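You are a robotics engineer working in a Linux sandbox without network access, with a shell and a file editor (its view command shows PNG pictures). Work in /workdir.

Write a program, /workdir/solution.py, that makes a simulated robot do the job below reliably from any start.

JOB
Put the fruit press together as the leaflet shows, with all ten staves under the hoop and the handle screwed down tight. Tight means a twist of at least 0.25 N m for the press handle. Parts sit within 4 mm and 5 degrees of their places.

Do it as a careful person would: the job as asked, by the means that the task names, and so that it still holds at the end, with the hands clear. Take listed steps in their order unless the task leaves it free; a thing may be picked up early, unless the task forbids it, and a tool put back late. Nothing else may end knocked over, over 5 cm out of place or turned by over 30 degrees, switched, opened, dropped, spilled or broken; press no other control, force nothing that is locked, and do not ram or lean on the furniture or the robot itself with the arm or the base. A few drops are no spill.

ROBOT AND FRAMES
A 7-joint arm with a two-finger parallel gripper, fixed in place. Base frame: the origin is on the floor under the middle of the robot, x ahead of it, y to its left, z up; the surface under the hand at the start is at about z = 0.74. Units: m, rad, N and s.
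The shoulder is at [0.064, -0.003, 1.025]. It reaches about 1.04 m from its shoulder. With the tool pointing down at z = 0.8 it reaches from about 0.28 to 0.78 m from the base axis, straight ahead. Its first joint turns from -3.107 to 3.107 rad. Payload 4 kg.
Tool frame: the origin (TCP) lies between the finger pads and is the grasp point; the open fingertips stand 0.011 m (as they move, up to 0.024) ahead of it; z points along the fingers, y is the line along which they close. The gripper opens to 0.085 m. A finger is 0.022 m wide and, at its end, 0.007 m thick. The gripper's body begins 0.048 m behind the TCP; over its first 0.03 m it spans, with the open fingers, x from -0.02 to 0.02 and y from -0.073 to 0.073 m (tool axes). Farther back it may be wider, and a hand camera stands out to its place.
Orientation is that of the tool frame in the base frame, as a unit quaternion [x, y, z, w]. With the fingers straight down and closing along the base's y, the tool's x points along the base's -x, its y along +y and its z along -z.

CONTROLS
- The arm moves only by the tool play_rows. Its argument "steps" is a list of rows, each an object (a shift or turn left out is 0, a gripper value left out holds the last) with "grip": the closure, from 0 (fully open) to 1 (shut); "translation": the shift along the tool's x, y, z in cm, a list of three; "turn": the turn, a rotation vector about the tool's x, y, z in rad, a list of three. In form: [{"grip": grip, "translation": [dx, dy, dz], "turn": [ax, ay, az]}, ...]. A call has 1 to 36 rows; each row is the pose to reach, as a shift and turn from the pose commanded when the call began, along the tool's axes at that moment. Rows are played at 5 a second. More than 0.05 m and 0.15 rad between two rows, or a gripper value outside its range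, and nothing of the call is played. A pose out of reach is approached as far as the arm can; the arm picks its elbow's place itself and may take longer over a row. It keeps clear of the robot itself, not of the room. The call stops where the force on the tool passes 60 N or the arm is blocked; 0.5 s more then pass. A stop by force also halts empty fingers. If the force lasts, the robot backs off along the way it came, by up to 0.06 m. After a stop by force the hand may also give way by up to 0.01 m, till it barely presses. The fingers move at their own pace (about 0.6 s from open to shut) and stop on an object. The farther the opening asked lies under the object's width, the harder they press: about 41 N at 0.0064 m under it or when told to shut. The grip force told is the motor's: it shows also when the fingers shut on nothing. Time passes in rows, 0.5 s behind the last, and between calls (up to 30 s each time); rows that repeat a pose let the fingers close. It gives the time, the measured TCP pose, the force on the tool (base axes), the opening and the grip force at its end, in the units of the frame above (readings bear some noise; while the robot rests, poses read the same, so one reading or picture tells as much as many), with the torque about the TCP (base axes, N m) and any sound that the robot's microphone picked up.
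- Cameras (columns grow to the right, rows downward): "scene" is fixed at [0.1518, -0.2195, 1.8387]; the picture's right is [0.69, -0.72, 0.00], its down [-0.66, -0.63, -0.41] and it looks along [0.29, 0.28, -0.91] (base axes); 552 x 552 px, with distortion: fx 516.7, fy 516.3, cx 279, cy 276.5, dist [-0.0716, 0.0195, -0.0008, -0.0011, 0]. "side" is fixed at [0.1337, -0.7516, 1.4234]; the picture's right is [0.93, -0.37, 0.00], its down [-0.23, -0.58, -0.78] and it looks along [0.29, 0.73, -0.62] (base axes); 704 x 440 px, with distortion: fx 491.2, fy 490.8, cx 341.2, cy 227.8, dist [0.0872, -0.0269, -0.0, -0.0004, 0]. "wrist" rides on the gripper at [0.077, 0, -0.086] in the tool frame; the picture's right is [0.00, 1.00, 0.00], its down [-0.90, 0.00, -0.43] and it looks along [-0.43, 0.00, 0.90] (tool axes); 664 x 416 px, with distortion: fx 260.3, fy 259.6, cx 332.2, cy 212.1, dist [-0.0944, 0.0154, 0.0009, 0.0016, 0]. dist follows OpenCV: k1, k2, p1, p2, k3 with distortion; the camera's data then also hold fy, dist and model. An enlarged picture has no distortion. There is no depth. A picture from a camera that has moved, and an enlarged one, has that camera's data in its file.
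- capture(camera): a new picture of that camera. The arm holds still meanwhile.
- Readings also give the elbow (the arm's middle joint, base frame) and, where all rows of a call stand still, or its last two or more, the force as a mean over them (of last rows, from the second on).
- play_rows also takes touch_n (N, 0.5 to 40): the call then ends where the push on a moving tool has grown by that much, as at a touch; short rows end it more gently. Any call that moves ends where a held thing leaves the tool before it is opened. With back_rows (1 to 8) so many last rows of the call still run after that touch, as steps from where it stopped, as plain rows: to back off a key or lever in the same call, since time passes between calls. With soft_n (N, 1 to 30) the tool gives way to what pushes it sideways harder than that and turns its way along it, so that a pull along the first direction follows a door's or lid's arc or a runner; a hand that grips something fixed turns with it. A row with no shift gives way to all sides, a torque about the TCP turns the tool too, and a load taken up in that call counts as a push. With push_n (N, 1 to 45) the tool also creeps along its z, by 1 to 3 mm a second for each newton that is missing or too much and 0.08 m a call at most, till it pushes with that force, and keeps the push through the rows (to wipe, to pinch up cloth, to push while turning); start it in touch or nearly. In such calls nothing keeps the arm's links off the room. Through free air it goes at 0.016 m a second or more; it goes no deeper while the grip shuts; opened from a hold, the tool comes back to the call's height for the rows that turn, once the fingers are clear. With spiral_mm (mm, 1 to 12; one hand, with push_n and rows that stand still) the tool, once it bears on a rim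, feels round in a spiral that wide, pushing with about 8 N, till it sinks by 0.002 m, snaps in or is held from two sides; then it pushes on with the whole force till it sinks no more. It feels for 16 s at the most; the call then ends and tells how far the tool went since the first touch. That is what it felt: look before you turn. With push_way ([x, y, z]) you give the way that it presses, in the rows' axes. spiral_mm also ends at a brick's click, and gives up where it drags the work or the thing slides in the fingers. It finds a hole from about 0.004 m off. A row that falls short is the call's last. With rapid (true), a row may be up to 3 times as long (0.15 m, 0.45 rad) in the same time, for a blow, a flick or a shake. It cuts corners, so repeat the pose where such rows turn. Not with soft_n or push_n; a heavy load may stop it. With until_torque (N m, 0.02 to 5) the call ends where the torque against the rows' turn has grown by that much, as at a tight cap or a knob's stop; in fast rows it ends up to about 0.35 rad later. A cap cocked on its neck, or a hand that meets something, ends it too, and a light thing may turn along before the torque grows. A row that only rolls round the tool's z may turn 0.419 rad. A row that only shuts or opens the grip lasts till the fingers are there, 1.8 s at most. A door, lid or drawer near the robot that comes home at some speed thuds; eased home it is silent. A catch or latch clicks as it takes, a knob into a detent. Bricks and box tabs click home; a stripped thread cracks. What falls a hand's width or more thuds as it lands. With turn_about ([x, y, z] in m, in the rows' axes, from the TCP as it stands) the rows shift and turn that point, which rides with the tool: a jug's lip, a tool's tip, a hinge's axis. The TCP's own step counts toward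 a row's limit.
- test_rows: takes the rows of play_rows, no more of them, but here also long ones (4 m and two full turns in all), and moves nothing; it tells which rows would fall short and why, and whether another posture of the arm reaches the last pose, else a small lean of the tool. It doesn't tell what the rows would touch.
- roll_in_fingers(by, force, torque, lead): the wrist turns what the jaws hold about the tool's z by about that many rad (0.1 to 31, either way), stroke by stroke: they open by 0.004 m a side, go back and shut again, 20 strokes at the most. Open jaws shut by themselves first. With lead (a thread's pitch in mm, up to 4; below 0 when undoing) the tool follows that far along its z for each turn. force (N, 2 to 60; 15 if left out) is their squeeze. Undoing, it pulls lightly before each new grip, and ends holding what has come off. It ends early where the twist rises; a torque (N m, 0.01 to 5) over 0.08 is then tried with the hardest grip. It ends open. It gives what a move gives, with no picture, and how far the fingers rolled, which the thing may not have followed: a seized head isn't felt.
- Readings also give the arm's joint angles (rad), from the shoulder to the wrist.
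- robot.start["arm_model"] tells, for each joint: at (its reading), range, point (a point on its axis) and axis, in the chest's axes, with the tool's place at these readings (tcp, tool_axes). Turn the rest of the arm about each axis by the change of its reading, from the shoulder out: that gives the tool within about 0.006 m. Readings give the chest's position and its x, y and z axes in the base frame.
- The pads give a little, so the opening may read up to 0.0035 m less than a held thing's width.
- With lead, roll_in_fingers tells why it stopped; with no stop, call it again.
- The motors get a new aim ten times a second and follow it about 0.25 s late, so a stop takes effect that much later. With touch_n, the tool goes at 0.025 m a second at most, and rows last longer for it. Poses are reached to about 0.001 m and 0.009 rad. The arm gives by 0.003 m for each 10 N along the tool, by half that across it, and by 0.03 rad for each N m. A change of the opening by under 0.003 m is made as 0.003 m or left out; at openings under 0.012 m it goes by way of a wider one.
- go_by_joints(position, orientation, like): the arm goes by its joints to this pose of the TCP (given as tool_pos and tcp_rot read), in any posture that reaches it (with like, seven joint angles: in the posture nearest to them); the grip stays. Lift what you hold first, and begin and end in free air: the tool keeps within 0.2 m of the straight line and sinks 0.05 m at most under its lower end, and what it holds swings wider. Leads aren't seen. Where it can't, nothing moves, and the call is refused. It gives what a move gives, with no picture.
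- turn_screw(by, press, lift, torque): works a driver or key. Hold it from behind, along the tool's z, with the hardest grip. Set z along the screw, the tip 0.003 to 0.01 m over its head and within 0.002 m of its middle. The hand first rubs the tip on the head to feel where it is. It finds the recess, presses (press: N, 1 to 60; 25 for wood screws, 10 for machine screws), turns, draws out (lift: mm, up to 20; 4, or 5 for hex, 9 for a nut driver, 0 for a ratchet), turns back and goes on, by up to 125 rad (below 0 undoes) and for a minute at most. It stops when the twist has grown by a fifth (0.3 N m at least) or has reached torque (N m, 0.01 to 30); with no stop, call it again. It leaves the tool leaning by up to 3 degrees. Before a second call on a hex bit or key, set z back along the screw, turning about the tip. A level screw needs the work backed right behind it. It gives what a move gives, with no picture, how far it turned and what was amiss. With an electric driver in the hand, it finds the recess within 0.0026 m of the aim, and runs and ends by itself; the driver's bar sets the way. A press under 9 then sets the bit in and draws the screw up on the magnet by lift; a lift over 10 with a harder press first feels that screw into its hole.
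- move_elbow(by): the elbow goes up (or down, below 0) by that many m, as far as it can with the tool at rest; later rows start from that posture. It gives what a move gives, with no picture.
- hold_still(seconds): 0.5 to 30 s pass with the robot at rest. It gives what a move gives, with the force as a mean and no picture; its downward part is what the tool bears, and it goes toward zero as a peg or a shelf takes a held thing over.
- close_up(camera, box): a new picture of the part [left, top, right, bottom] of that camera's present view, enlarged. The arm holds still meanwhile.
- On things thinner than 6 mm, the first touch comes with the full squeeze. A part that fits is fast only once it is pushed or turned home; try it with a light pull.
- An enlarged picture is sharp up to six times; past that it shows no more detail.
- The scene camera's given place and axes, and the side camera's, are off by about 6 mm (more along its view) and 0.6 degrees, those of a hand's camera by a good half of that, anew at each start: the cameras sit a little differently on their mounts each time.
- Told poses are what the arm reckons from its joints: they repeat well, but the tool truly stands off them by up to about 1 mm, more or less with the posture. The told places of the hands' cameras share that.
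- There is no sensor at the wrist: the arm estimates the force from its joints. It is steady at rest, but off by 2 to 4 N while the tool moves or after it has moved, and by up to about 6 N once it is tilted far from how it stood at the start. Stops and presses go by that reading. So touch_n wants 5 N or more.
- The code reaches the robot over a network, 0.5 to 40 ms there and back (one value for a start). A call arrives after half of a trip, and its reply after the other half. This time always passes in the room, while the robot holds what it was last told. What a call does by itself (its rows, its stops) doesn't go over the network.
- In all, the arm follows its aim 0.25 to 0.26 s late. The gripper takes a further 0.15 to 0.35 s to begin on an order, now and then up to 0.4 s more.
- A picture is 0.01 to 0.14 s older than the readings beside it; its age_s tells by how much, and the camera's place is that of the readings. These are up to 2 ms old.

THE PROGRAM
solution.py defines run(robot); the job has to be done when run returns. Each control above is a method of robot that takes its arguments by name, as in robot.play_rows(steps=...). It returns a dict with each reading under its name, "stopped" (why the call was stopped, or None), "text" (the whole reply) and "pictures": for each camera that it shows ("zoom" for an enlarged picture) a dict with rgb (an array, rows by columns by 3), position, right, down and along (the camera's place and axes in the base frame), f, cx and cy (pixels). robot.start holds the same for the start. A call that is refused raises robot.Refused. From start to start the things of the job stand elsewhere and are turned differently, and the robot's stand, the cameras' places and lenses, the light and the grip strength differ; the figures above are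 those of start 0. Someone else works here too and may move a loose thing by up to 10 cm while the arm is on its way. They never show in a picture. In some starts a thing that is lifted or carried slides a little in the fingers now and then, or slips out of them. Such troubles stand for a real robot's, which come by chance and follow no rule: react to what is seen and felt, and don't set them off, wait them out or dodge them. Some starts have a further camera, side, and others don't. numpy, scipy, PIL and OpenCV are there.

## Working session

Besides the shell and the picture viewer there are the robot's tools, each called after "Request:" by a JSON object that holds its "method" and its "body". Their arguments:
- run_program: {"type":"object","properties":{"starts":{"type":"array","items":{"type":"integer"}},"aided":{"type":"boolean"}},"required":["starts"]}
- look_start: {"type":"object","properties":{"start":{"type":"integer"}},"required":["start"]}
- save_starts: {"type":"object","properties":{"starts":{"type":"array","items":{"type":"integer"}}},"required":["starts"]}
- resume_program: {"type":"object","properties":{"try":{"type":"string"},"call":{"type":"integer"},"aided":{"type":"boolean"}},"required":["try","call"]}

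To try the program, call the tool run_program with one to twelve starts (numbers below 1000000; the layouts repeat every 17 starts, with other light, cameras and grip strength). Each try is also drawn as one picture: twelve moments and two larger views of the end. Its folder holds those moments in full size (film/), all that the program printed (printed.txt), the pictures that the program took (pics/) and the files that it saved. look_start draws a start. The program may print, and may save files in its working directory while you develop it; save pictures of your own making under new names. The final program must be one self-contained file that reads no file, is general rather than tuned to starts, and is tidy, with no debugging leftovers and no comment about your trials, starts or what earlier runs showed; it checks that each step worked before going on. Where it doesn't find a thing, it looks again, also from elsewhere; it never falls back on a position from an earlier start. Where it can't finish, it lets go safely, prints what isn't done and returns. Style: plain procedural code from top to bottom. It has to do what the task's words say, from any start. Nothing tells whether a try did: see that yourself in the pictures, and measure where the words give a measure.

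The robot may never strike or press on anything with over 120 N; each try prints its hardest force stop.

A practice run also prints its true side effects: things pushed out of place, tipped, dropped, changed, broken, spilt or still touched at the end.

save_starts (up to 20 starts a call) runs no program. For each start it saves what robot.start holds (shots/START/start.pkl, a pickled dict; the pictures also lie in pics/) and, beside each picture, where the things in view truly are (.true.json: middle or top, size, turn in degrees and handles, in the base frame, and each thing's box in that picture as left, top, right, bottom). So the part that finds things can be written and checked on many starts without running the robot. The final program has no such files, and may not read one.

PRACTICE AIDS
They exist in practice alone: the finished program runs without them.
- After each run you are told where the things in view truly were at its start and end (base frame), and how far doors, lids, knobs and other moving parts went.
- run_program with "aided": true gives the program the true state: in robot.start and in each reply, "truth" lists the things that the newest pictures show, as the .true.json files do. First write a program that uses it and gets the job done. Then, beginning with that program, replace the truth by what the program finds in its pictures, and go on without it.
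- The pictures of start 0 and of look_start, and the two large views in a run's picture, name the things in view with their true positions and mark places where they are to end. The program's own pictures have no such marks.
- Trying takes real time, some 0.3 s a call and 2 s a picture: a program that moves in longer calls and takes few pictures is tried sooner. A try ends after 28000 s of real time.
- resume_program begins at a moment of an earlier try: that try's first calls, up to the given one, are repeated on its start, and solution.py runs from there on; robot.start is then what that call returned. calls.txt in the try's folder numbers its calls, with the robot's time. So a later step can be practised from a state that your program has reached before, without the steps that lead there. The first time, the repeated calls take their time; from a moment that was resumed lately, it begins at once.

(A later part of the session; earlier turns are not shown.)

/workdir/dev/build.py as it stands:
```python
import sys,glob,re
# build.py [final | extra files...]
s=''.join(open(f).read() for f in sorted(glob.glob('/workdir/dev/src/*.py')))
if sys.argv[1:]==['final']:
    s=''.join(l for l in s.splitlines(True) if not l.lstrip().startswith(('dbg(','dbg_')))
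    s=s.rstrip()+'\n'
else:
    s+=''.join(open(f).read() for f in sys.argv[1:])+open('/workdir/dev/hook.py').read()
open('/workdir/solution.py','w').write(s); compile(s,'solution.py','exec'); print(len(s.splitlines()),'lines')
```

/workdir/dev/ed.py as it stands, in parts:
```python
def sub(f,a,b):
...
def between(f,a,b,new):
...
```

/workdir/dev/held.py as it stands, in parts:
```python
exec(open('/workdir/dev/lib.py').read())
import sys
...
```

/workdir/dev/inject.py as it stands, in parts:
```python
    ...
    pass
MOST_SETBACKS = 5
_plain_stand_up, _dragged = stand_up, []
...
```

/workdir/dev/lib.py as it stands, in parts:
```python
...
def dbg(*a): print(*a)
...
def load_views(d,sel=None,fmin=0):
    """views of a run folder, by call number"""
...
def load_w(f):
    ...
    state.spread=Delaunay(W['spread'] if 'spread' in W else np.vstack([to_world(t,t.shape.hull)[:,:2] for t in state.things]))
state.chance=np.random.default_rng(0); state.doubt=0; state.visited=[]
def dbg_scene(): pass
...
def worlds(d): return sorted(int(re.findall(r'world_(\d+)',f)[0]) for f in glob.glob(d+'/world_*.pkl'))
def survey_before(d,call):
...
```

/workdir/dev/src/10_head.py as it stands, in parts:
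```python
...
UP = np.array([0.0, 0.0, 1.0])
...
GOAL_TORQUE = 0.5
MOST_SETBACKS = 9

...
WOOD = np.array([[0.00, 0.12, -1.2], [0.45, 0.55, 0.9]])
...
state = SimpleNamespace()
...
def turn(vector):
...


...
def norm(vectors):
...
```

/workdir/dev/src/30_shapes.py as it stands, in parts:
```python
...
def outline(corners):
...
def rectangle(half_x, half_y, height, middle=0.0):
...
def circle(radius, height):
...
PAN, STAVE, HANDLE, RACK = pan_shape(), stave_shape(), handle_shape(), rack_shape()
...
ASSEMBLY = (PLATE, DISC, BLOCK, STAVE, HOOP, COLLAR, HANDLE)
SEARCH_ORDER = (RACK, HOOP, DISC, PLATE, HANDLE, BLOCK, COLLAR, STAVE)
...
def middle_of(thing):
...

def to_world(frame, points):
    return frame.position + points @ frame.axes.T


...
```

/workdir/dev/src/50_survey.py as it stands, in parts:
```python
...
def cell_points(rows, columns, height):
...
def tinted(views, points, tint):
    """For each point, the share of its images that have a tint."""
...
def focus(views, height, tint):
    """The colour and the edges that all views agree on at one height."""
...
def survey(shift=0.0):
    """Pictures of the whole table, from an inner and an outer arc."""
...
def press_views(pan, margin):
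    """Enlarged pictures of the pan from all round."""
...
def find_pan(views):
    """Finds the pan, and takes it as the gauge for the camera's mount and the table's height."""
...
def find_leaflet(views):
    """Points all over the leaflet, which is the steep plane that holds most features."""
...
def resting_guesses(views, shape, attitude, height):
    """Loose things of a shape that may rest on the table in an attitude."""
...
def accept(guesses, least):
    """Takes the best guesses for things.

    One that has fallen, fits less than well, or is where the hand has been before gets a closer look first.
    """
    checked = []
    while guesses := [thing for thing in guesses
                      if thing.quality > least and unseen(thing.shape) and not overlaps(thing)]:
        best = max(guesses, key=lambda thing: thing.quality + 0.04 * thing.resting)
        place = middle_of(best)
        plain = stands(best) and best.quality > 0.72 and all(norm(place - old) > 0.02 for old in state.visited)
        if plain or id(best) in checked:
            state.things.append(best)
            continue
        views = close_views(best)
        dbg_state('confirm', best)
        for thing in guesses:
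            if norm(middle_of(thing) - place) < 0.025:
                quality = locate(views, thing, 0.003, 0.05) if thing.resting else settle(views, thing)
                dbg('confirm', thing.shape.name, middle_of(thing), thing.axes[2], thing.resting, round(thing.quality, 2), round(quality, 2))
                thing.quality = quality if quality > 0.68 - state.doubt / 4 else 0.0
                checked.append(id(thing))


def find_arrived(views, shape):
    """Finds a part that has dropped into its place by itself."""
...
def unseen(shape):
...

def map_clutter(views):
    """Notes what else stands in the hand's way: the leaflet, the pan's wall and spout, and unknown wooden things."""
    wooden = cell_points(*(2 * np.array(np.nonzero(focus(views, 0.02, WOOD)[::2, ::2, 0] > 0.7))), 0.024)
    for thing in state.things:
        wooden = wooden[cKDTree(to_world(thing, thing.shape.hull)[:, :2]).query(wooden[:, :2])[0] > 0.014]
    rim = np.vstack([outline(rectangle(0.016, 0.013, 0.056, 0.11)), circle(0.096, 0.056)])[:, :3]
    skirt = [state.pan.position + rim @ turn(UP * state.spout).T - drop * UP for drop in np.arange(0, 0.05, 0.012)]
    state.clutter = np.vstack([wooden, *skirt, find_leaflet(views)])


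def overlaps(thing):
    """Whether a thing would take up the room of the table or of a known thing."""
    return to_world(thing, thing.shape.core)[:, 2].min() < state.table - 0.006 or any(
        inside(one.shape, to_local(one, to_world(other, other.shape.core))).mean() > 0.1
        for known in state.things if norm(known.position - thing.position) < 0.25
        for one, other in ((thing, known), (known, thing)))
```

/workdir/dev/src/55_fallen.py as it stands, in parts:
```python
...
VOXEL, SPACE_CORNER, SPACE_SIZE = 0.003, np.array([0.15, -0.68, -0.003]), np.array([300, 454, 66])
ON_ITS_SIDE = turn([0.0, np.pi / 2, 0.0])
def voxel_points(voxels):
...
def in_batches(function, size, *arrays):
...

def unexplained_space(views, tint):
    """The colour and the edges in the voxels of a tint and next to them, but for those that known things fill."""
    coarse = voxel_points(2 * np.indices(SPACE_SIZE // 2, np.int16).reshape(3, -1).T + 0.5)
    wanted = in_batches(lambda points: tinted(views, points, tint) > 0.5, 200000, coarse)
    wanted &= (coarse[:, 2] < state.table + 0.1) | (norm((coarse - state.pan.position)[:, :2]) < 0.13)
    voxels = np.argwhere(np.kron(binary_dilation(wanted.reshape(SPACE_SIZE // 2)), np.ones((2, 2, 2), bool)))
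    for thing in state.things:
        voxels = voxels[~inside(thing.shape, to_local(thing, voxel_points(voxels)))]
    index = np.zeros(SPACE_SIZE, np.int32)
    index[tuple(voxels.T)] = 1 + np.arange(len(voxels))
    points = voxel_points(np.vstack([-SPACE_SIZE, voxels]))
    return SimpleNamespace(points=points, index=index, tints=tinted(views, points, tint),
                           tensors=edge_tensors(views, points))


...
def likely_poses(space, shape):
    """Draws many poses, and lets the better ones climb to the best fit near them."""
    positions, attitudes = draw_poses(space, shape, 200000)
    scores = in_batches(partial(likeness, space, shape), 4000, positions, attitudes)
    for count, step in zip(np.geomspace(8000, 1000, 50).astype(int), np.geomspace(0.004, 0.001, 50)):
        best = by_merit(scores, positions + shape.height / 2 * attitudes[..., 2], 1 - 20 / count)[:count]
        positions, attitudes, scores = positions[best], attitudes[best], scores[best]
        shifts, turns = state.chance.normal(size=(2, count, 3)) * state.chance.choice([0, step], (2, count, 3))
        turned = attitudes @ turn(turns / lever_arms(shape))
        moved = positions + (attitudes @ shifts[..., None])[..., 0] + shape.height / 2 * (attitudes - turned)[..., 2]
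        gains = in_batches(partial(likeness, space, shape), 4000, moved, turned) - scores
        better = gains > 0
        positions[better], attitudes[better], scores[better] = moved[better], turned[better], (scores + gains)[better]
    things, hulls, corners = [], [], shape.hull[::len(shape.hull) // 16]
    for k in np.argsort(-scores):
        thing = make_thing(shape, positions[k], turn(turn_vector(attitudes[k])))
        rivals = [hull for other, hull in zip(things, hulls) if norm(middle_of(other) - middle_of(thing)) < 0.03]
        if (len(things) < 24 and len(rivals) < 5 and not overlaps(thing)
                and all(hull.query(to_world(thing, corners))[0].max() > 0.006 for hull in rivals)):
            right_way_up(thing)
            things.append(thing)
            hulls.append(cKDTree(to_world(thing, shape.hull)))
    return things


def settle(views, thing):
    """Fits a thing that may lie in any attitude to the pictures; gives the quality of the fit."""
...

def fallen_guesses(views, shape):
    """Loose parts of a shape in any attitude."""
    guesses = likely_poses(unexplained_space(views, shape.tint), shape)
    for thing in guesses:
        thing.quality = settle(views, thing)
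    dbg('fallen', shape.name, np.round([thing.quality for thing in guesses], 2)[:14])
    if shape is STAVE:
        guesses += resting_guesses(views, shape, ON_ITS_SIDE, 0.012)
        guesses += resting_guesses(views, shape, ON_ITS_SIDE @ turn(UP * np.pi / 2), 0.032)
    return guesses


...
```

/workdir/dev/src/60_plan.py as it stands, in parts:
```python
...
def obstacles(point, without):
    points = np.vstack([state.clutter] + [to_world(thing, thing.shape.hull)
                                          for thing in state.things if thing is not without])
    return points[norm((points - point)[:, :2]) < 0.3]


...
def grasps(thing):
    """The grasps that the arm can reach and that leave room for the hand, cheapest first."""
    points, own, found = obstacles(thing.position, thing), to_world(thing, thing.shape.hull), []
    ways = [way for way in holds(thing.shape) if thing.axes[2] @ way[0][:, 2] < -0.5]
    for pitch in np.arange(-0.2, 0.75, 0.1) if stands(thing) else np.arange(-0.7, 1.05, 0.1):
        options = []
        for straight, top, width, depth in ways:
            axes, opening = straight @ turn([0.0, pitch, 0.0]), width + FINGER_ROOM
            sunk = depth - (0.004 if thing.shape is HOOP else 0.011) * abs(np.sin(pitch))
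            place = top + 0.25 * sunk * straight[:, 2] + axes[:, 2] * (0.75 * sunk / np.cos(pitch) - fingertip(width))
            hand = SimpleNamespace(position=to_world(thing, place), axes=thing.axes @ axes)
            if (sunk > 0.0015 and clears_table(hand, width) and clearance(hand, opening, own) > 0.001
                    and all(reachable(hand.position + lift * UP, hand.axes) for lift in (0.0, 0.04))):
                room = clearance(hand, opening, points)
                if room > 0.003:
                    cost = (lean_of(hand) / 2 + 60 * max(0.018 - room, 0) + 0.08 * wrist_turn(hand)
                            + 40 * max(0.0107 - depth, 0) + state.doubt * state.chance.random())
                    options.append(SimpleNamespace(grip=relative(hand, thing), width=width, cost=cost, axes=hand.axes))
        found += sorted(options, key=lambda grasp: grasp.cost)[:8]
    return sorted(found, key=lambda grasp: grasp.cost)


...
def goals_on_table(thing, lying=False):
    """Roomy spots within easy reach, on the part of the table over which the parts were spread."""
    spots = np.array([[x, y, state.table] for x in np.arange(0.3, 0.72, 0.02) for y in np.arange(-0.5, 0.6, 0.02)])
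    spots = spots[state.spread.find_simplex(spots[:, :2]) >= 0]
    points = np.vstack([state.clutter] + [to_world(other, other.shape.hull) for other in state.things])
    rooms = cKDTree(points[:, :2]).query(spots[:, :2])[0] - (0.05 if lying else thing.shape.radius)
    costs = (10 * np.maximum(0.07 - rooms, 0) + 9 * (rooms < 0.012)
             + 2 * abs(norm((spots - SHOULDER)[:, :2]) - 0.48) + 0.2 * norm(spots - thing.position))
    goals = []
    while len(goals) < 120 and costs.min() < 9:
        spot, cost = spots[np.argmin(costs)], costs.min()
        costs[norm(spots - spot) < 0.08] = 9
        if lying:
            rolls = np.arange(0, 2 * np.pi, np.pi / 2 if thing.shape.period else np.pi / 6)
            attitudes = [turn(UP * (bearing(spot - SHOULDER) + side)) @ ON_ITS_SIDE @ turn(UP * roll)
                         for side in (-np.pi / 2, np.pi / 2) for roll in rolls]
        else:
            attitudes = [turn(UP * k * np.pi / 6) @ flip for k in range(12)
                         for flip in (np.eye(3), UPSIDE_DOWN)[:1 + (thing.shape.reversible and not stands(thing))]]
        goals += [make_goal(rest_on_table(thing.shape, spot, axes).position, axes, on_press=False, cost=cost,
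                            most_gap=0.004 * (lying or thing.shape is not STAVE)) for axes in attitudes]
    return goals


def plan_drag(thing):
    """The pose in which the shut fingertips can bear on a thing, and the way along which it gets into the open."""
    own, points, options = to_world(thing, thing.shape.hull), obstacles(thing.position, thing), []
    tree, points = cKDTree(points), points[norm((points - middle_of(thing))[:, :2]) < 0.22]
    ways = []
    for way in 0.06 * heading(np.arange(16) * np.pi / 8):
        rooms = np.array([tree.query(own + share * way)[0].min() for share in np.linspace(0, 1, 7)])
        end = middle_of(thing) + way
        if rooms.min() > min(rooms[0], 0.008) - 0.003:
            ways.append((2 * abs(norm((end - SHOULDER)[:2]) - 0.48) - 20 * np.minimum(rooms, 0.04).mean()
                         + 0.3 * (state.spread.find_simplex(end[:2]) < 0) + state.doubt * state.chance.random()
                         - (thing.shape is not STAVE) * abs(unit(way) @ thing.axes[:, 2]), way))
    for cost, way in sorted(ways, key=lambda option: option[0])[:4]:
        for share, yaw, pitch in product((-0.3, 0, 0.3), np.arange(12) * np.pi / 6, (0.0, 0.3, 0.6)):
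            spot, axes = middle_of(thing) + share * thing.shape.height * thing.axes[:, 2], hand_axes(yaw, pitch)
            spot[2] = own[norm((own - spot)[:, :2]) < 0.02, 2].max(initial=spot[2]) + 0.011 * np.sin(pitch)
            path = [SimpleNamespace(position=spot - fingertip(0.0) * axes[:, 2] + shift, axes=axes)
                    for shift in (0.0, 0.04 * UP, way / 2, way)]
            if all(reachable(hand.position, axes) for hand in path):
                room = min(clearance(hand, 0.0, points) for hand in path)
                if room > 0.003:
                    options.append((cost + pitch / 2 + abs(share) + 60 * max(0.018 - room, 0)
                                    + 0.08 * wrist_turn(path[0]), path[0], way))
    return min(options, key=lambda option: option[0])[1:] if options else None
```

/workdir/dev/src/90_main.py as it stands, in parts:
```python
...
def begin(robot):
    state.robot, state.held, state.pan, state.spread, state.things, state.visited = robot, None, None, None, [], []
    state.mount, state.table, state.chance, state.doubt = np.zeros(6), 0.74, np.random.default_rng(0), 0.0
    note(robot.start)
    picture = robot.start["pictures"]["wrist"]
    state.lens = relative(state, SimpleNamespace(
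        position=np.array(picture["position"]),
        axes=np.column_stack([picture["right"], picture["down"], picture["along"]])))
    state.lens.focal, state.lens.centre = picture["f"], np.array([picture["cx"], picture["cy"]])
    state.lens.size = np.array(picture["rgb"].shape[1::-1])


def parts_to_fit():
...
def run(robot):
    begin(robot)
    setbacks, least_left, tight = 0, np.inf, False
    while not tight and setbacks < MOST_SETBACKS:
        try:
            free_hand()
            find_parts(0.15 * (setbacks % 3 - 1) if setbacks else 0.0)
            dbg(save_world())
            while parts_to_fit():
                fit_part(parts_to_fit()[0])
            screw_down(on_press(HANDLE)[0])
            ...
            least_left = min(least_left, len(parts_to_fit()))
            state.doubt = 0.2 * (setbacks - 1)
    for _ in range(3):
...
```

View /tmp/a.png

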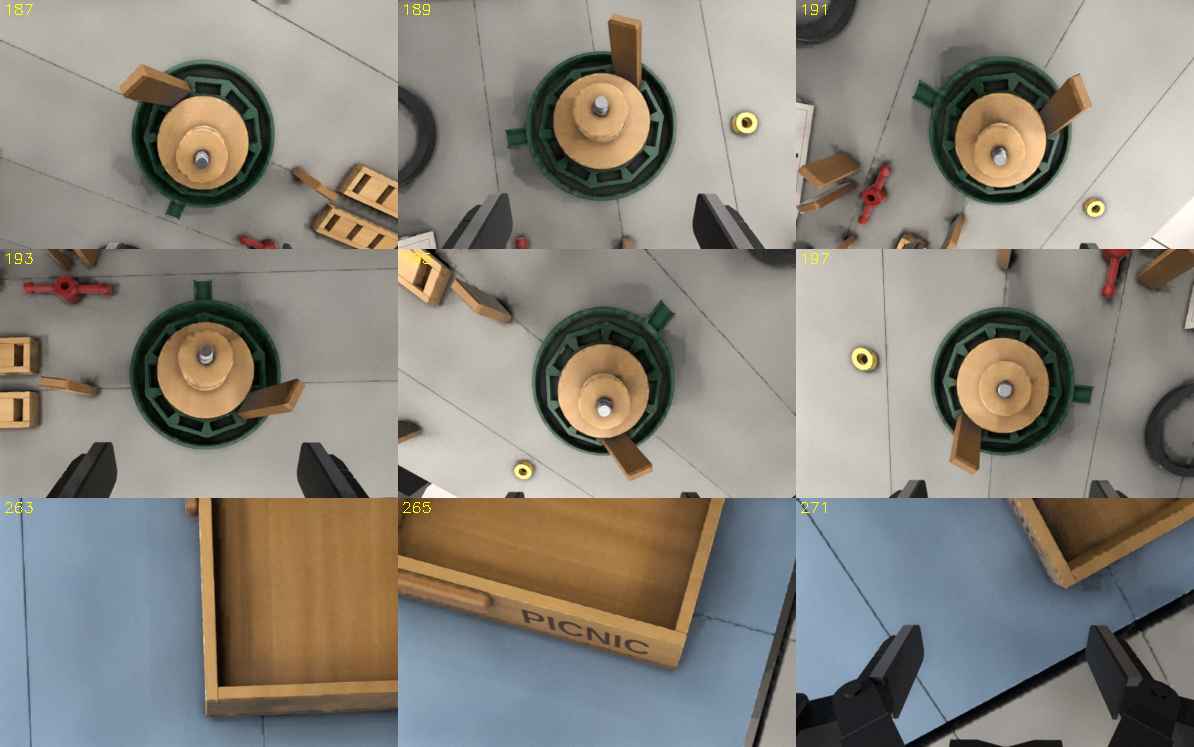

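```bash
cd /workdir/dev && cat > /tmp/e.py <<'EOF'
exec(open('/workdir/dev/ed.py').read())
sub('50_survey.py','''                thing.quality = quality if quality > 0.68 - state.doubt / 4 else 0.0
''','''                needed = (0.78 if thing.shape is STAVE else 0.68) - 0.04 * min(state.misses, 3)
                thing.quality = quality if quality > needed else 0.0
''')
between('50_survey.py','def map_clutter(views)','def overlaps(','''def unknown_wood(views, margin):
    """Wooden things on the table that lie more than a margin from all known ones."""
    wood = cell_points(*(2 * np.array(np.nonzero(focus(views, 0.02, WOOD)[::2, ::2, 0] > 0.7))), 0.024)
    return wood[level_distance(hulls(state.things), wood) > margin]


def map_clutter(views):
    """Notes what else stands in the hand's way: the leaflet, the pan's wall and spout, and unknown wooden things."""
    rim = np.vstack([outline(rectangle(0.016, 0.013, 0.056, 0.11)), circle(0.096, 0.056)])[:, :3]
    skirt = [state.pan.position + rim @ turn(UP * state.spout).T - drop * UP for drop in np.arange(0, 0.05, 0.012)]
    state.clutter = np.vstack([unknown_wood(views, 0.014), *skirt, find_leaflet(views)])


''')
sub('30_shapes.py','''def to_world(frame, points):''','''def hulls(things):
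    return np.vstack([to_world(thing, thing.shape.hull) for thing in things])


def level_distance(cloud, points):
    """How far each point is from the nearest of a cloud, seen from above."""
    return cKDTree(cloud[:, :2]).query(points[..., :2])[0]


def to_world(frame, points):''')
sub('55_fallen.py','''def unexplained_space(views, tint):
    """The colour and the edges in the voxels of a tint and next to them, but for those that known things fill."""
    coarse = voxel_points(2 * np.indices(SPACE_SIZE // 2, np.int16).reshape(3, -1).T + 0.5)
    wanted = in_batches(lambda points: tinted(views, points, tint) > 0.5, 200000, coarse)
    wanted &= (coarse[:, 2] < state.table + 0.1) | (norm((coarse - state.pan.position)[:, :2]) < 0.13)
''','''def unexplained_space(views, tint, reach):
    """The colour and the edges in the voxels of a tint within reach of the pan, but for those of known things."""
    coarse = voxel_points(2 * np.indices(SPACE_SIZE // 2, np.int16).reshape(3, -1).T + 0.5)
    off_pan = norm((coarse - state.pan.position)[:, :2])
    wanted = (off_pan < 0.13) | (off_pan < reach) & (coarse[:, 2] < state.table + 0.1)
    wanted[wanted] = in_batches(lambda points: tinted(views, points, tint) > 0.5, 200000, coarse[wanted])
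    wanted[wanted] = level_distance(state.foreign, coarse[wanted]) > 0.03
''')
sub('55_fallen.py','''    things, hulls, corners = [], [], shape.hull[::len(shape.hull) // 16]''','''    things, trees, corners = [], [], shape.hull[::len(shape.hull) // 16]''')
sub('55_fallen.py','''[hull for other, hull in zip(things, hulls) if''','''[tree for other, tree in zip(things, trees) if''')
sub('55_fallen.py','''all(hull.query(to_world(thing, corners))[0].max() > 0.006 for hull in rivals)''','''all(tree.query(to_world(thing, corners))[0].max() > 0.006 for tree in rivals)''')
sub('55_fallen.py','''hulls.append(cKDTree(to_world(thing, shape.hull)))''','''trees.append(cKDTree(hulls([thing])))''')
between('55_fallen.py','def fallen_guesses(',None,'''def fallen_guesses(views, shape, reach):
    """Loose parts of a shape in any attitude, within reach of the pan."""
    guesses = likely_poses(unexplained_space(views, shape.tint, reach), shape)
    for thing in guesses:
        thing.quality = settle(views, thing)
    dbg('fallen', shape.name, np.round([thing.quality for thing in guesses], 2)[:14])
    if shape is STAVE:
        guesses += resting_guesses(views, shape, ON_ITS_SIDE, 0.012)
        guesses += resting_guesses(views, shape, ON_ITS_SIDE @ turn(UP * np.pi / 2), 0.032)
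    return [thing for thing in guesses if level_distance(state.foreign, middle_of(thing)) > 0.03
            and norm((middle_of(thing) - state.pan.position)[:2]) < reach]


def find_fallen(views, reach):
    """Searches for the parts that are still missing, for as long as that turns up more."""
    known = 0
    while known < len(state.things):
        known = len(state.things)
        for shape in filter(unseen, SEARCH_ORDER[:0:-1]):
            accept(fallen_guesses(views, shape, reach), 0.55)


def find_parts(shift):
    """Finds the parts that are not yet on the press, and looks into the press for any that is missing.

    The first survey also tells over what part of the table the parts are spread, and what wood is not of the job.
    """
    views = survey(shift)
    if not state.pan:
        find_pan(views)
    state.things = [thing for thing in state.things if thing.placed]
    for shape in filter(unseen, SEARCH_ORDER):
        accept(resting_guesses(views, shape, np.eye(3), shape.face), 0.72)
    if parts_to_fit() and unseen(parts_to_fit()[0]):
        find_arrived(views, parts_to_fit()[0])
    for shape in filter(unseen, ASSEMBLY):
        accept(resting_guesses(views, shape, np.eye(3), shape.face), 0.55)
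    if not state.spread:
        state.spread, state.foreign = Delaunay(hulls(state.things)[:, :2]), unknown_wood(views, 0.06)
    find_fallen(views, np.inf)
    if any(map(unseen, ASSEMBLY)):
        find_fallen(press_views(state.pan, 0.05), 0.16)
    state.misses = state.misses + 1 if any(map(unseen, ASSEMBLY)) else 0
    map_clutter(views)


''')
sub('60_plan.py','''    points = np.vstack([state.clutter] + [to_world(thing, thing.shape.hull)
                                          for thing in state.things if thing is not without])
''','''    points = np.vstack([state.clutter, hulls(thing for thing in state.things if thing is not without)])
''')
sub('60_plan.py','''    points = np.vstack([state.clutter] + [to_world(other, other.shape.hull) for other in state.things])
    rooms = cKDTree(points[:, :2]).query(spots[:, :2])[0] - (0.05 if lying else thing.shape.radius)
''','''    rooms = level_distance(np.vstack([state.clutter, hulls(state.things)]), spots)
    rooms -= 0.05 if lying else thing.shape.radius
''')
sub('60_plan.py','obstacles(thing.position, thing), to_world(thing, thing.shape.hull), []','obstacles(thing.position, thing), hulls([thing]), []')
sub('60_plan.py','own, points, options = to_world(thing, thing.shape.hull), obst','own, points, options = hulls([thing]), obst')
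sub('90_main.py','''    state.mount, state.table, state.chance, state.doubt = np.zeros(6), 0.74, np.random.default_rng(0), 0.0
''','''    state.mount, state.table, state.misses, state.doubt = np.zeros(6), 0.74, 0, 0.0
    state.chance = np.random.default_rng(0)
''')
sub('90_main.py','state.doubt = 0.2 * (setbacks - 1)','state.doubt = 0.1 * (setbacks - 1)')
sub('10_head.py','MOST_SETBACKS = 9','MOST_SETBACKS = 12')
sub('/workdir/dev/lib.py','state.visited=[]','state.visited=[]; state.misses=0; state.foreign=np.zeros((0,3))')
sub('/workdir/dev/inject.py','MOST_SETBACKS = 5','MOST_SETBACKS = 8')
EOF
python3 /tmp/e.py; cat > /tmp/p11.py <<'EOF'
exec(open('/workdir/dev/lib.py').read())
d='/workdir/runs/018_start115'
load_w(d+'/world_%d.pkl'%worlds(d)[0]); V=survey_before(d,40); state.foreign=unknown_wood(V,0.06); print(len(state.foreign),state.foreign.min(0),state.foreign.max(0))
print(level_distance(np.zeros((0,3)),np.zeros((2,3))), level_distance(np.zeros((2,3)),np.zeros((0,3))))
load_w(d+'/world_205.pkl')
P=list(load_views(d,range(186,198)).values()); print(len(P))
for seed in range(4):
    state.chance=np.random.default_rng(seed); t0=time.time()
    G=fallen_guesses(P,STAVE,0.16); b=max(G,key=lambda t:t.quality); print(time.time()-t0,b.quality,middle_of(b))
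V=survey_before(d,171)
for seed in range(2):
    state.chance=np.random.default_rng(seed); t0=time.time()
    G=fallen_guesses(V,STAVE,np.inf); b=max(G,key=lambda t:t.quality); print(time.time()-t0,b.quality,middle_of(b))
EOF
python3 /tmp/p11.py | grep -v '^stave'
```

```text
2463 [ 0.516  -0.194   0.7632] [1.068  0.782  0.7632]
[inf inf] []
6
fallen stave [0.91 0.9  0.9  0.62 0.35 0.76 0.41 0.37 0.37 0.29 0.36 0.33 0.39 0.32]
13.150766849517822 0.9056603773584906 [ 0.5306 -0.3671  0.8413]
fallen stave [0.9  0.7  0.89 0.52 0.41 0.36 0.36 0.36 0.3  0.34 0.25 0.35 0.35 0.34]
12.95843768119812 0.9043126684636119 [ 0.5306 -0.3671  0.8413]
fallen stave [0.8  0.67 0.63 0.79 0.6  0.36 0.34 0.38 0.33 0.32 0.37 0.31 0.28 0.4 ]
12.552648782730103 0.7966321243523317 [ 0.5306 -0.3688  0.8419]
fallen stave [0.72 0.75 0.7  0.76 0.38 0.71 0.31 0.32 0.36 0.39 0.4  0.38 0.27 0.32]
11.845921516418457 0.7573099415204678 [ 0.5314 -0.3653  0.842 ]
fallen stave [0.88 0.7  0.66 0.58 0.53 0.48 0.4  0.38 0.51 0.46 0.52 0.51 0.52 0.35]
15.798177003860474 0.8843843843843844 [ 0.5305 -0.3667  0.842 ]
fallen stave [0.68 0.67 0.64 0.52 0.54 0.46 0.43 0.46 0.33 0.49 0.5  0.35 0.53 0.36]
18.003815412521362 0.6829268292682927 [ 0.5333 -0.3705  0.8409]
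```

```bash
cd /workdir/dev; python3 build.py; free -m
```

```text
1579 lines
               total        used        free      shared  buff/cache   available
Mem:            3984         366        3486          13         368        3618
Swap:              0           0           0
```

Request:
{"method": "run_program", "body": {"starts": [116,117,118,119,120,121,122,123,124]}}

```text
start 116: the program ran to its end; ended at 669 s after 398 calls; force stops 0; side effects: none; picture: runs/019_start116/film.png
truly, at the start (base frame, m): oak stave middle [0.55, 0.119, 0.787], turned -72.0 degrees; oak stave middle [0.715, 0.187, 0.787], turned -134.0 degrees; oak stave middle [0.737, -0.001, 0.787], turned 117.0 degrees; oak stave middle [0.421, 0.142, 0.787], turned 151.0 degrees; oak stave middle [0.486, 0.026, 0.787], turned -111.0 degrees; oak stave middle [0.422, -0.008, 0.787], turned 124.0 degrees; oak stave middle [0.776, -0.106, 0.787], turned -38.0 degrees; oak stave middle [0.572, 0.059, 0.787], turned 11.0 degrees; oak stave middle [0.729, -0.069, 0.787], turned 161.0 degrees; oak stave middle [0.703, 0.104, 0.787], turned -65.0 degrees; drain plate middle [0.49, -0.353, 0.749], turned 113.0 degrees; pressing disc middle [0.655, -0.284, 0.754], turned -1.0 degrees; pressure block middle [0.461, 0.265, 0.752], turned -78.0 degrees; pressure block middle [0.71, 0.346, 0.752], turned 80.0 degrees; basket hoop middle [0.931, -0.115, 0.749], turned -75.0 degrees; thrust collar middle [0.709, -0.454, 0.746], turned 153.0 degrees
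truly, at the end (base frame, m): oak stave middle [0.572, -0.166, 0.83], turned -90.0 degrees; oak stave middle [0.509, -0.12, 0.83], turned -162.0 degrees; oak stave middle [0.533, -0.046, 0.83], turned 126.0 degrees; oak stave middle [0.509, -0.08, 0.83], turned 162.0 degrees; oak stave middle [0.534, -0.153, 0.83], turned -126.0 degrees; oak stave middle [0.611, -0.154, 0.83], turned 126.0 degrees; oak stave middle [0.635, -0.08, 0.83], turned 18.0 degrees; oak stave middle [0.611, -0.046, 0.83], turned 54.0 degrees; oak stave middle [0.634, -0.121, 0.83], turned 162.0 degrees; oak stave middle [0.572, -0.034, 0.83], turned -90.0 degrees; drain plate middle [0.573, -0.1, 0.808], turned 114.0 degrees; pressing disc middle [0.572, -0.1, 0.831], turned -1.0 degrees; pressure block middle [0.572, -0.1, 0.857], turned -93.0 degrees; pressure block middle [0.572, -0.1, 0.881], turned 49.0 degrees; basket hoop middle [0.572, -0.099, 0.872], turned -104.0 degrees; thrust collar middle [0.572, -0.1, 0.899], turned 170.0 degrees
The press is put together and its handle is tight.
real 2373 cpu 103 MB 296

start 117: the program ran to its end; ended at 763 s after 458 calls; force stops 0; side effects: none; picture: runs/019_start117/film.png
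truly, at the start (base frame, m): oak stave middle [0.608, 0.085, 0.787], turned -161.0 degrees; oak stave middle [0.438, 0.332, 0.787], turned -162.0 degrees; oak stave middle [0.386, 0.33, 0.787], turned 8.0 degrees; oak stave middle [0.394, 0.112, 0.787], turned -116.0 degrees; oak stave middle [0.479, 0.141, 0.787], turned -156.0 degrees; oak stave middle [0.741, 0.082, 0.787], turned 141.0 degrees; oak stave middle [0.724, 0.528, 0.787], turned 109.0 degrees; oak stave middle [0.649, 0.402, 0.787], turned -122.0 degrees; oak stave middle [0.341, 0.22, 0.787], turned -65.0 degrees; oak stave middle [0.425, 0.014, 0.787], turned -147.0 degrees; drain plate middle [0.413, -0.332, 0.749], turned 80.0 degrees; pressing disc middle [0.566, -0.305, 0.754], turned -87.0 degrees; pressure block middle [0.547, 0.523, 0.752], turned 66.0 degrees; pressure block middle [0.538, 0.44, 0.752], turned 104.0 degrees; basket hoop middle [0.856, -0.164, 0.749], turned 12.0 degrees; thrust collar middle [0.745, -0.346, 0.746], turned 149.0 degrees
truly, at the end (base frame, m): oak stave middle [0.51, -0.08, 0.83], turned 163.0 degrees; oak stave middle [0.634, -0.121, 0.83], turned 162.0 degrees; oak stave middle [0.61, -0.153, 0.83], turned -54.0 degrees; oak stave middle [0.533, -0.153, 0.83], turned -126.0 degrees; oak stave middle [0.611, -0.047, 0.83], turned -126.0 degrees; oak stave middle [0.533, -0.047, 0.83], turned 126.0 degrees; oak stave middle [0.635, -0.08, 0.83], turned 18.0 degrees; oak stave middle [0.572, -0.166, 0.83], turned -90.0 degrees; oak stave middle [0.572, -0.034, 0.83], turned -90.0 degrees; oak stave middle [0.509, -0.12, 0.83], turned -162.0 degrees; drain plate middle [0.573, -0.1, 0.808], turned 81.0 degrees; pressing disc middle [0.572, -0.101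, 0.831], turned -67.0 degrees; pressure block middle [0.573, -0.099, 0.857], turned 21.0 degrees; pressure block middle [0.573, -0.1, 0.881], turned 57.0 degrees; basket hoop middle [0.572, -0.1, 0.872], turned 13.0 degrees; thrust collar middle [0.572, -0.101, 0.899], turned 164.0 degrees
Setback: the stave has slipped from the grip.
The press is put together and its handle is tight.
real 2506 cpu 108 MB 297

start 118: the program ran to its end; ended at 747 s after 433 calls; force stops 0; side effects: none; picture: runs/019_start118/film.png
truly, at the start (base frame, m): oak stave middle [0.434, 0.155, 0.787], turned 149.0 degrees; oak stave middle [0.549, -0.05, 0.787], turned -45.0 degrees; oak stave middle [0.68, 0.227, 0.787], turned 62.0 degrees; oak stave middle [0.765, 0.173, 0.787], turned -112.0 degrees; oak stave middle [0.395, 0.031, 0.787], turned -84.0 degrees; oak stave middle [0.639, -0.022, 0.787], turned -125.0 degrees; oak stave middle [0.633, 0.354, 0.787], turned 120.0 degrees; oak stave middle [0.677, 0.037, 0.787], turned -85.0 degrees; oak stave middle [0.472, 0.063, 0.787], turned 53.0 degrees; oak stave middle [0.529, 0.397, 0.787], turned 167.0 degrees; drain plate middle [0.391, -0.293, 0.749], turned 93.0 degrees; pressing disc middle [0.762, -0.459, 0.754], turned -126.0 degrees; pressure block middle [0.75, 0.271, 0.752], turned 113.0 degrees; pressure block middle [0.345, 0.173, 0.752], turned -19.0 degrees; basket hoop middle [0.867, -0.182, 0.749], turned -176.0 degrees; thrust collar middle [0.486, -0.522, 0.746], turned 123.0 degrees
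truly, at the end (base frame, m): oak stave middle [0.611, -0.253, 0.83], turned 126.0 degrees; oak stave middle [0.634, -0.221, 0.83], turned -18.0 degrees; oak stave middle [0.572, -0.266, 0.83], turned 90.0 degrees; oak stave middle [0.635, -0.179, 0.83], turned -162.0 degrees; oak stave middle [0.572, -0.134, 0.83], turned -90.0 degrees; oak stave middle [0.509, -0.22, 0.83], turned -162.0 degrees; oak stave middle [0.533, -0.147, 0.83], turned 126.0 degrees; oak stave middle [0.533, -0.253, 0.83], turned -126.0 degrees; oak stave middle [0.611, -0.147, 0.83], turned 54.0 degrees; oak stave middle [0.51, -0.18, 0.83], turned 162.0 degrees; drain plate middle [0.571, -0.2, 0.808], turned 92.0 degrees; pressing disc middle [0.572, -0.199, 0.831], turned -141.0 degrees; pressure block middle [0.573, -0.2, 0.881], turned 98.0 degrees; pressure block middle [0.572, -0.2, 0.857], turned -65.0 degrees; basket hoop middle [0.572, -0.199, 0.872], turned 169.0 degrees; thrust collar middle [0.573, -0.2, 0.899], turned 135.0 degrees
Setback: the drain plate is not where it was seen.
The press is put together and its handle is tight.
real 2451 cpu 120 MB 297

start 119: the program ran to its end; ended at 698 s after 400 calls; force stops 0; side effects: none; picture: runs/019_start119/film.png
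truly, at the start (base frame, m): oak stave middle [0.476, 0.119, 0.787], turned -102.0 degrees; oak stave middle [0.594, 0.093, 0.787], turned 155.0 degrees; oak stave middle [0.658, 0.478, 0.787], turned -50.0 degrees; oak stave middle [0.498, 0.077, 0.787], turned 139.0 degrees; oak stave middle [0.321, 0.097, 0.787], turned -152.0 degrees; oak stave middle [0.343, -0.013, 0.787], turned -26.0 degrees; oak stave middle [0.423, 0.108, 0.787], turned -145.0 degrees; oak stave middle [0.678, 0.128, 0.787], turned 52.0 degrees; oak stave middle [0.356, 0.048, 0.787], turned 109.0 degrees; oak stave middle [0.403, 0.221, 0.787], turned 113.0 degrees; drain plate middle [0.462, -0.344, 0.749], turned 169.0 degrees; pressing disc middle [0.691, -0.235, 0.754], turned -68.0 degrees; pressure block middle [0.27, 0.364, 0.752], turned 20.0 degrees; pressure block middle [0.683, 0.224, 0.752], turned 164.0 degrees; basket hoop middle [0.756, -0.049, 0.749], turned 9.0 degrees; thrust collar middle [0.318, -0.085, 0.746], turned -91.0 degrees
truly, at the end (base frame, m): oak stave middle [0.56, 0.003, 0.83], turned -126.0 degrees; oak stave middle [0.483, 0.003, 0.83], turned 126.0 degrees; oak stave middle [0.561, -0.103, 0.83], turned -54.0 degrees; oak stave middle [0.584, -0.071, 0.83], turned 162.0 degrees; oak stave middle [0.459, -0.07, 0.83], turned -162.0 degrees; oak stave middle [0.459, -0.03, 0.83], turned -18.0 degrees; oak stave middle [0.584, -0.029, 0.83], turned -162.0 degrees; oak stave middle [0.483, -0.103, 0.83], turned 54.0 degrees; oak stave middle [0.522, -0.114, 0.831], turned 90.0 degrees; oak stave middle [0.522, 0.016, 0.83], turned 90.0 degrees; drain plate middle [0.523, -0.05, 0.808], turned 169.0 degrees; pressing disc middle [0.522, -0.049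, 0.831], turned -66.0 degrees; pressure block middle [0.523, -0.051, 0.881], turned -39.0 degrees; pressure block middle [0.522, -0.05, 0.857], turned 132.0 degrees; basket hoop middle [0.522, -0.05, 0.873], turned 8.0 degrees; thrust collar middle [0.521, -0.05, 0.899], turned -90.0 degrees
The press is put together and its handle is tight.
real 2364 cpu 108 MB 297

start 120: the program ran to its end; ended at 698 s after 405 calls; force stops 0; side effects: none; picture: runs/019_start120/film.png
truly, at the start (base frame, m): oak stave middle [0.313, 0.121, 0.787], turned 23.0 degrees; oak stave middle [0.342, 0.01, 0.787], turned -72.0 degrees; oak stave middle [0.709, 0.109, 0.787], turned 144.0 degrees; oak stave middle [0.534, 0.508, 0.787], turned -100.0 degrees; oak stave middle [0.597, 0.499, 0.787], turned -158.0 degrees; oak stave middle [0.639, 0.229, 0.787], turned 173.0 degrees; oak stave middle [0.639, 0.377, 0.787], turned -176.0 degrees; oak stave middle [0.714, 0.306, 0.787], turned 110.0 degrees; oak stave middle [0.348, 0.069, 0.787], turned 65.0 degrees; oak stave middle [0.322, 0.349, 0.787], turned -30.0 degrees; drain plate middle [0.43, -0.338, 0.749], turned -107.0 degrees; pressing disc middle [0.697, -0.338, 0.754], turned -151.0 degrees; pressure block middle [0.522, 0.429, 0.752], turned 67.0 degrees; pressure block middle [0.714, 0.435, 0.752], turned 70.0 degrees; basket hoop middle [0.779, -0.102, 0.749], turned -100.0 degrees; thrust collar middle [0.475, -0.453, 0.746], turned -116.0 degrees
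truly, at the end (base frame, m): oak stave middle [0.459, -0.12, 0.83], turned 18.0 degrees; oak stave middle [0.522, -0.034, 0.83], turned -90.0 degrees; oak stave middle [0.46, -0.08, 0.83], turned 162.0 degrees; oak stave middle [0.522, -0.165, 0.831], turned -90.0 degrees; oak stave middle [0.585, -0.08, 0.83], turned -162.0 degrees; oak stave middle [0.561, -0.154, 0.83], turned 126.0 degrees; oak stave middle [0.585, -0.121, 0.83], turned 162.0 degrees; oak stave middle [0.561, -0.047, 0.83], turned 54.0 degrees; oak stave middle [0.483, -0.153, 0.83], turned 54.0 degrees; oak stave middle [0.483, -0.047, 0.83], turned -54.0 degrees; drain plate middle [0.522, -0.101, 0.808], turned -106.0 degrees; pressing disc middle [0.523, -0.1, 0.831], turned -166.0 degrees; pressure block middle [0.523, -0.1, 0.857], turned 111.0 degrees; pressure block middle [0.522, -0.101, 0.881], turned 55.0 degrees; basket hoop middle [0.522, -0.101, 0.873], turned -71.0 degrees; thrust collar middle [0.523, -0.1, 0.899], turned -90.0 degrees
The press is put together and its handle is tight.
real 2302 cpu 83 MB 296

start 121: the program ran to its end; ended at 684 s after 401 calls; force stops 0; side effects: none; picture: runs/019_start121/film.png
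truly, at the start (base frame, m): oak stave middle [0.539, -0.022, 0.787], turned 40.0 degrees; oak stave middle [0.683, 0.079, 0.787], turned 2.0 degrees; oak stave middle [0.446, 0.267, 0.787], turned -55.0 degrees; oak stave middle [0.734, 0.401, 0.787], turned -84.0 degrees; oak stave middle [0.402, -0.131, 0.787], turned 120.0 degrees; oak stave middle [0.512, 0.037, 0.787], turned 133.0 degrees; oak stave middle [0.481, -0.022, 0.787], turned -31.0 degrees; oak stave middle [0.356, 0.051, 0.787], turned -175.0 degrees; oak stave middle [0.484, 0.408, 0.787], turned 35.0 degrees; oak stave middle [0.678, 0.284, 0.787], turned -165.0 degrees; drain plate middle [0.405, -0.403, 0.749], turned 103.0 degrees; pressing disc middle [0.672, -0.421, 0.754], turned 21.0 degrees; pressure block middle [0.624, 0.415, 0.752], turned -18.0 degrees; pressure block middle [0.405, 0.367, 0.752], turned -54.0 degrees; basket hoop middle [0.835, -0.206, 0.749], turned -157.0 degrees; thrust collar middle [0.556, -0.335, 0.746], turned 86.0 degrees
truly, at the end (base frame, m): oak stave middle [0.533, -0.204, 0.83], turned 54.0 degrees; oak stave middle [0.611, -0.203, 0.83], turned -54.0 degrees; oak stave middle [0.572, -0.084, 0.83], turned -90.0 degrees; oak stave middle [0.635, -0.171, 0.83], turned -18.0 degrees; oak stave middle [0.509, -0.13, 0.83], turned 162.0 degrees; oak stave middle [0.534, -0.097, 0.83], turned 126.0 degrees; oak stave middle [0.572, -0.216, 0.83], turned -90.0 degrees; oak stave middle [0.635, -0.129, 0.83], turned -162.0 degrees; oak stave middle [0.611, -0.096, 0.83], turned 54.0 degrees; oak stave middle [0.509, -0.17, 0.83], turned -162.0 degrees; drain plate middle [0.573, -0.151, 0.808], turned 103.0 degrees; pressing disc middle [0.572,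 -0.151, 0.831], turned 6.0 degrees; pressure block middle [0.572, -0.15, 0.857], turned -64.0 degrees; pressure block middle [0.573, -0.15, 0.881], turned -53.0 degrees; basket hoop middle [0.572, -0.149, 0.872], turned -158.0 degrees; thrust collar middle [0.573, -0.15, 0.899], turned 99.0 degrees
The press is put together and its handle is tight.
real 2368 cpu 93 MB 297

start 122: the program ran to its end; ended at 757 s after 439 calls; force stops 0; side effects: none; picture: runs/019_start122/film.png
truly, at the start (base frame, m): oak stave middle [0.378, 0.191, 0.787], turned 127.0 degrees; oak stave middle [0.527, 0.098, 0.787], turned -164.0 degrees; oak stave middle [0.667, 0.081, 0.787], turned -10.0 degrees; oak stave middle [0.368, 0.307, 0.787], turned 24.0 degrees; oak stave middle [0.682, 0.401, 0.787], turned -17.0 degrees; oak stave middle [0.738, 0.098, 0.787], turned -91.0 degrees; oak stave middle [0.56, 0.051, 0.787], turned 118.0 degrees; oak stave middle [0.344, 0.42, 0.787], turned -180.0 degrees; oak stave middle [0.516, 0.474, 0.787], turned 157.0 degrees; oak stave middle [0.656, 0.335, 0.787], turned 3.0 degrees; drain plate middle [0.515, -0.299, 0.749], turned 166.0 degrees; pressing disc middle [0.482, -0.451, 0.754], turned 87.0 degrees; pressure block middle [0.654, 0.498, 0.752], turned -8.0 degrees; pressure block middle [0.529, 0.547, 0.752], turned 36.0 degrees; basket hoop middle [0.817, -0.203, 0.749], turned -80.0 degrees; thrust collar middle [0.686, -0.326, 0.746], turned -88.0 degrees
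truly, at the end (base frame, m): oak stave middle [0.533, -0.046, 0.83], turned 126.0 degrees; oak stave middle [0.509, -0.12, 0.83], turned -162.0 degrees; oak stave middle [0.611, -0.153, 0.83], turned -54.0 degrees; oak stave middle [0.611, -0.046, 0.83], turned 54.0 degrees; oak stave middle [0.635, -0.08, 0.83], turned 18.0 degrees; oak stave middle [0.572, -0.035, 0.831], turned -90.0 degrees; oak stave middle [0.572, -0.166, 0.83], turned 90.0 degrees; oak stave middle [0.509, -0.08, 0.83], turned 162.0 degrees; oak stave middle [0.533, -0.153, 0.83], turned 54.0 degrees; oak stave middle [0.634, -0.121, 0.83], turned -18.0 degrees; drain plate middle [0.571, -0.1, 0.808], turned 166.0 degrees; pressing disc middle [0.572, -0.1, 0.831], turned 102.0 degrees; pressure block middle [0.572, -0.1, 0.857], turned -84.0 degrees; pressure block middle [0.572, -0.1, 0.881], turned -9.0 degrees; basket hoop middle [0.571, -0.1, 0.873], turned -140.0 degrees; thrust collar middle [0.572, -0.099, 0.899], turned -72.0 degrees
Setback: the fingers did not close on the pressing disc.
The press is put together and its handle is tight.
real 2384 cpu 110 MB 297

start 123: the program ran to its end; ended at 796 s after 452 calls; force stops 0; side effects: none; picture: runs/019_start123/film.png
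truly, at the start (base frame, m): oak stave middle [0.412, 0.114, 0.787], turned -6.0 degrees; oak stave middle [0.717, 0.417, 0.787], turned 43.0 degrees; oak stave middle [0.446, 0.249, 0.787], turned -87.0 degrees; oak stave middle [0.418, 0.432, 0.787], turned -45.0 degrees; oak stave middle [0.578, 0.476, 0.787], turned -36.0 degrees; oak stave middle [0.637, 0.091, 0.787], turned -159.0 degrees; oak stave middle [0.404, 0.229, 0.787], turned 10.0 degrees; oak stave middle [0.732, 0.049, 0.787], turned -126.0 degrees; oak stave middle [0.37, 0.417, 0.787], turned 25.0 degrees; oak stave middle [0.571, 0.105, 0.787], turned -41.0 degrees; drain plate middle [0.388, -0.274, 0.749], turned 7.0 degrees; pressing disc middle [0.739, -0.249, 0.754], turned -119.0 degrees; pressure block middle [0.704, 0.316, 0.752], turned -50.0 degrees; pressure block middle [0.53, 0.547, 0.752], turned -83.0 degrees; basket hoop middle [0.867, -0.046, 0.749], turned 75.0 degrees; thrust collar middle [0.527, -0.414, 0.746], turned 177.0 degrees
truly, at the end (base frame, m): oak stave middle [0.611, -0.103, 0.83], turned -54.0 degrees; oak stave middle [0.635, -0.03, 0.83], turned 18.0 degrees; oak stave middle [0.572, 0.016, 0.83], turned -90.0 degrees; oak stave middle [0.533, 0.004, 0.83], turned -54.0 degrees; oak stave middle [0.509, -0.03, 0.83], turned -18.0 degrees; oak stave middle [0.509, -0.07, 0.83], turned -162.0 degrees; oak stave middle [0.635, -0.071, 0.83], turned -18.0 degrees; oak stave middle [0.534, -0.102, 0.831], turned -126.0 degrees; oak stave middle [0.611, 0.003, 0.83], turned 54.0 degrees; oak stave middle [0.572, -0.116, 0.83], turned -90.0 degrees; drain plate middle [0.572, -0.049, 0.808], turned 9.0 degrees; pressing disc middle [0.572, -0.05, 0.831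], turned -133.0 degrees; pressure block middle [0.572, -0.051, 0.857], turned -64.0 degrees; pressure block middle [0.573, -0.05, 0.881], turned -83.0 degrees; basket hoop middle [0.572, -0.05, 0.873], turned 89.0 degrees; thrust collar middle [0.572, -0.05, 0.899], turned -169.0 degrees
Setback: the drain plate is not where it was seen.
The press is put together and its handle is tight.
real 2621 cpu 131 MB 297

start 124: the program ran to its end; ended at 750 s after 427 calls; force stops 0; side effects: none; picture: runs/019_start124/film.png
truly, at the start (base frame, m): oak stave middle [0.609, 0.405, 0.787], turned -55.0 degrees; oak stave middle [0.343, 0.005, 0.787], turned -45.0 degrees; oak stave middle [0.416, 0.377, 0.787], turned 75.0 degrees; oak stave middle [0.712, 0.421, 0.787], turned 20.0 degrees; oak stave middle [0.636, 0.041, 0.787], turned -118.0 degrees; oak stave middle [0.663, 0.216, 0.787], turned -135.0 degrees; oak stave middle [0.65, 0.09, 0.787], turned 121.0 degrees; oak stave middle [0.529, 0.056, 0.787], turned -15.0 degrees; oak stave middle [0.584, 0.482, 0.787], turned 5.0 degrees; oak stave middle [0.338, 0.394, 0.787], turned -5.0 degrees; drain plate middle [0.518, -0.3, 0.749], turned 19.0 degrees; pressing disc middle [0.735, -0.3, 0.754], turned 135.0 degrees; pressure block middle [0.528, 0.448, 0.752], turned 15.0 degrees; pressure block middle [0.643, 0.305, 0.752], turned 108.0 degrees; basket hoop middle [0.802, -0.073, 0.749], turned -3.0 degrees; thrust collar middle [0.619, -0.474, 0.746], turned 149.0 degrees
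truly, at the end (base frame, m): oak stave middle [0.522, -0.034, 0.83], turned -90.0 degrees; oak stave middle [0.522, -0.165, 0.831], turned -90.0 degrees; oak stave middle [0.561, -0.046, 0.83], turned 54.0 degrees; oak stave middle [0.585, -0.079, 0.83], turned 18.0 degrees; oak stave middle [0.483, -0.153, 0.83], turned -126.0 degrees; oak stave middle [0.46, -0.12, 0.83], turned -162.0 degrees; oak stave middle [0.483, -0.047, 0.83], turned 126.0 degrees; oak stave middle [0.56, -0.153, 0.83], turned -54.0 degrees; oak stave middle [0.584, -0.12, 0.83], turned -18.0 degrees; oak stave middle [0.459, -0.08, 0.83], turned -18.0 degrees; drain plate middle [0.522, -0.1, 0.808], turned 18.0 degrees; pressing disc middle [0.522, -0.099, 0.831], turned 120.0 degrees; pressure block middle [0.522, -0.1, 0.881], turned -23.0 degrees; pressure block middle [0.522, -0.1, 0.857], turned 124.0 degrees; basket hoop middle [0.522, -0.101, 0.873], turned 42.0 degrees; thrust collar middle [0.522, -0.1, 0.899], turned 164.0 degrees
The press is put together and its handle is tight.
real 2290 cpu 86 MB 297
```

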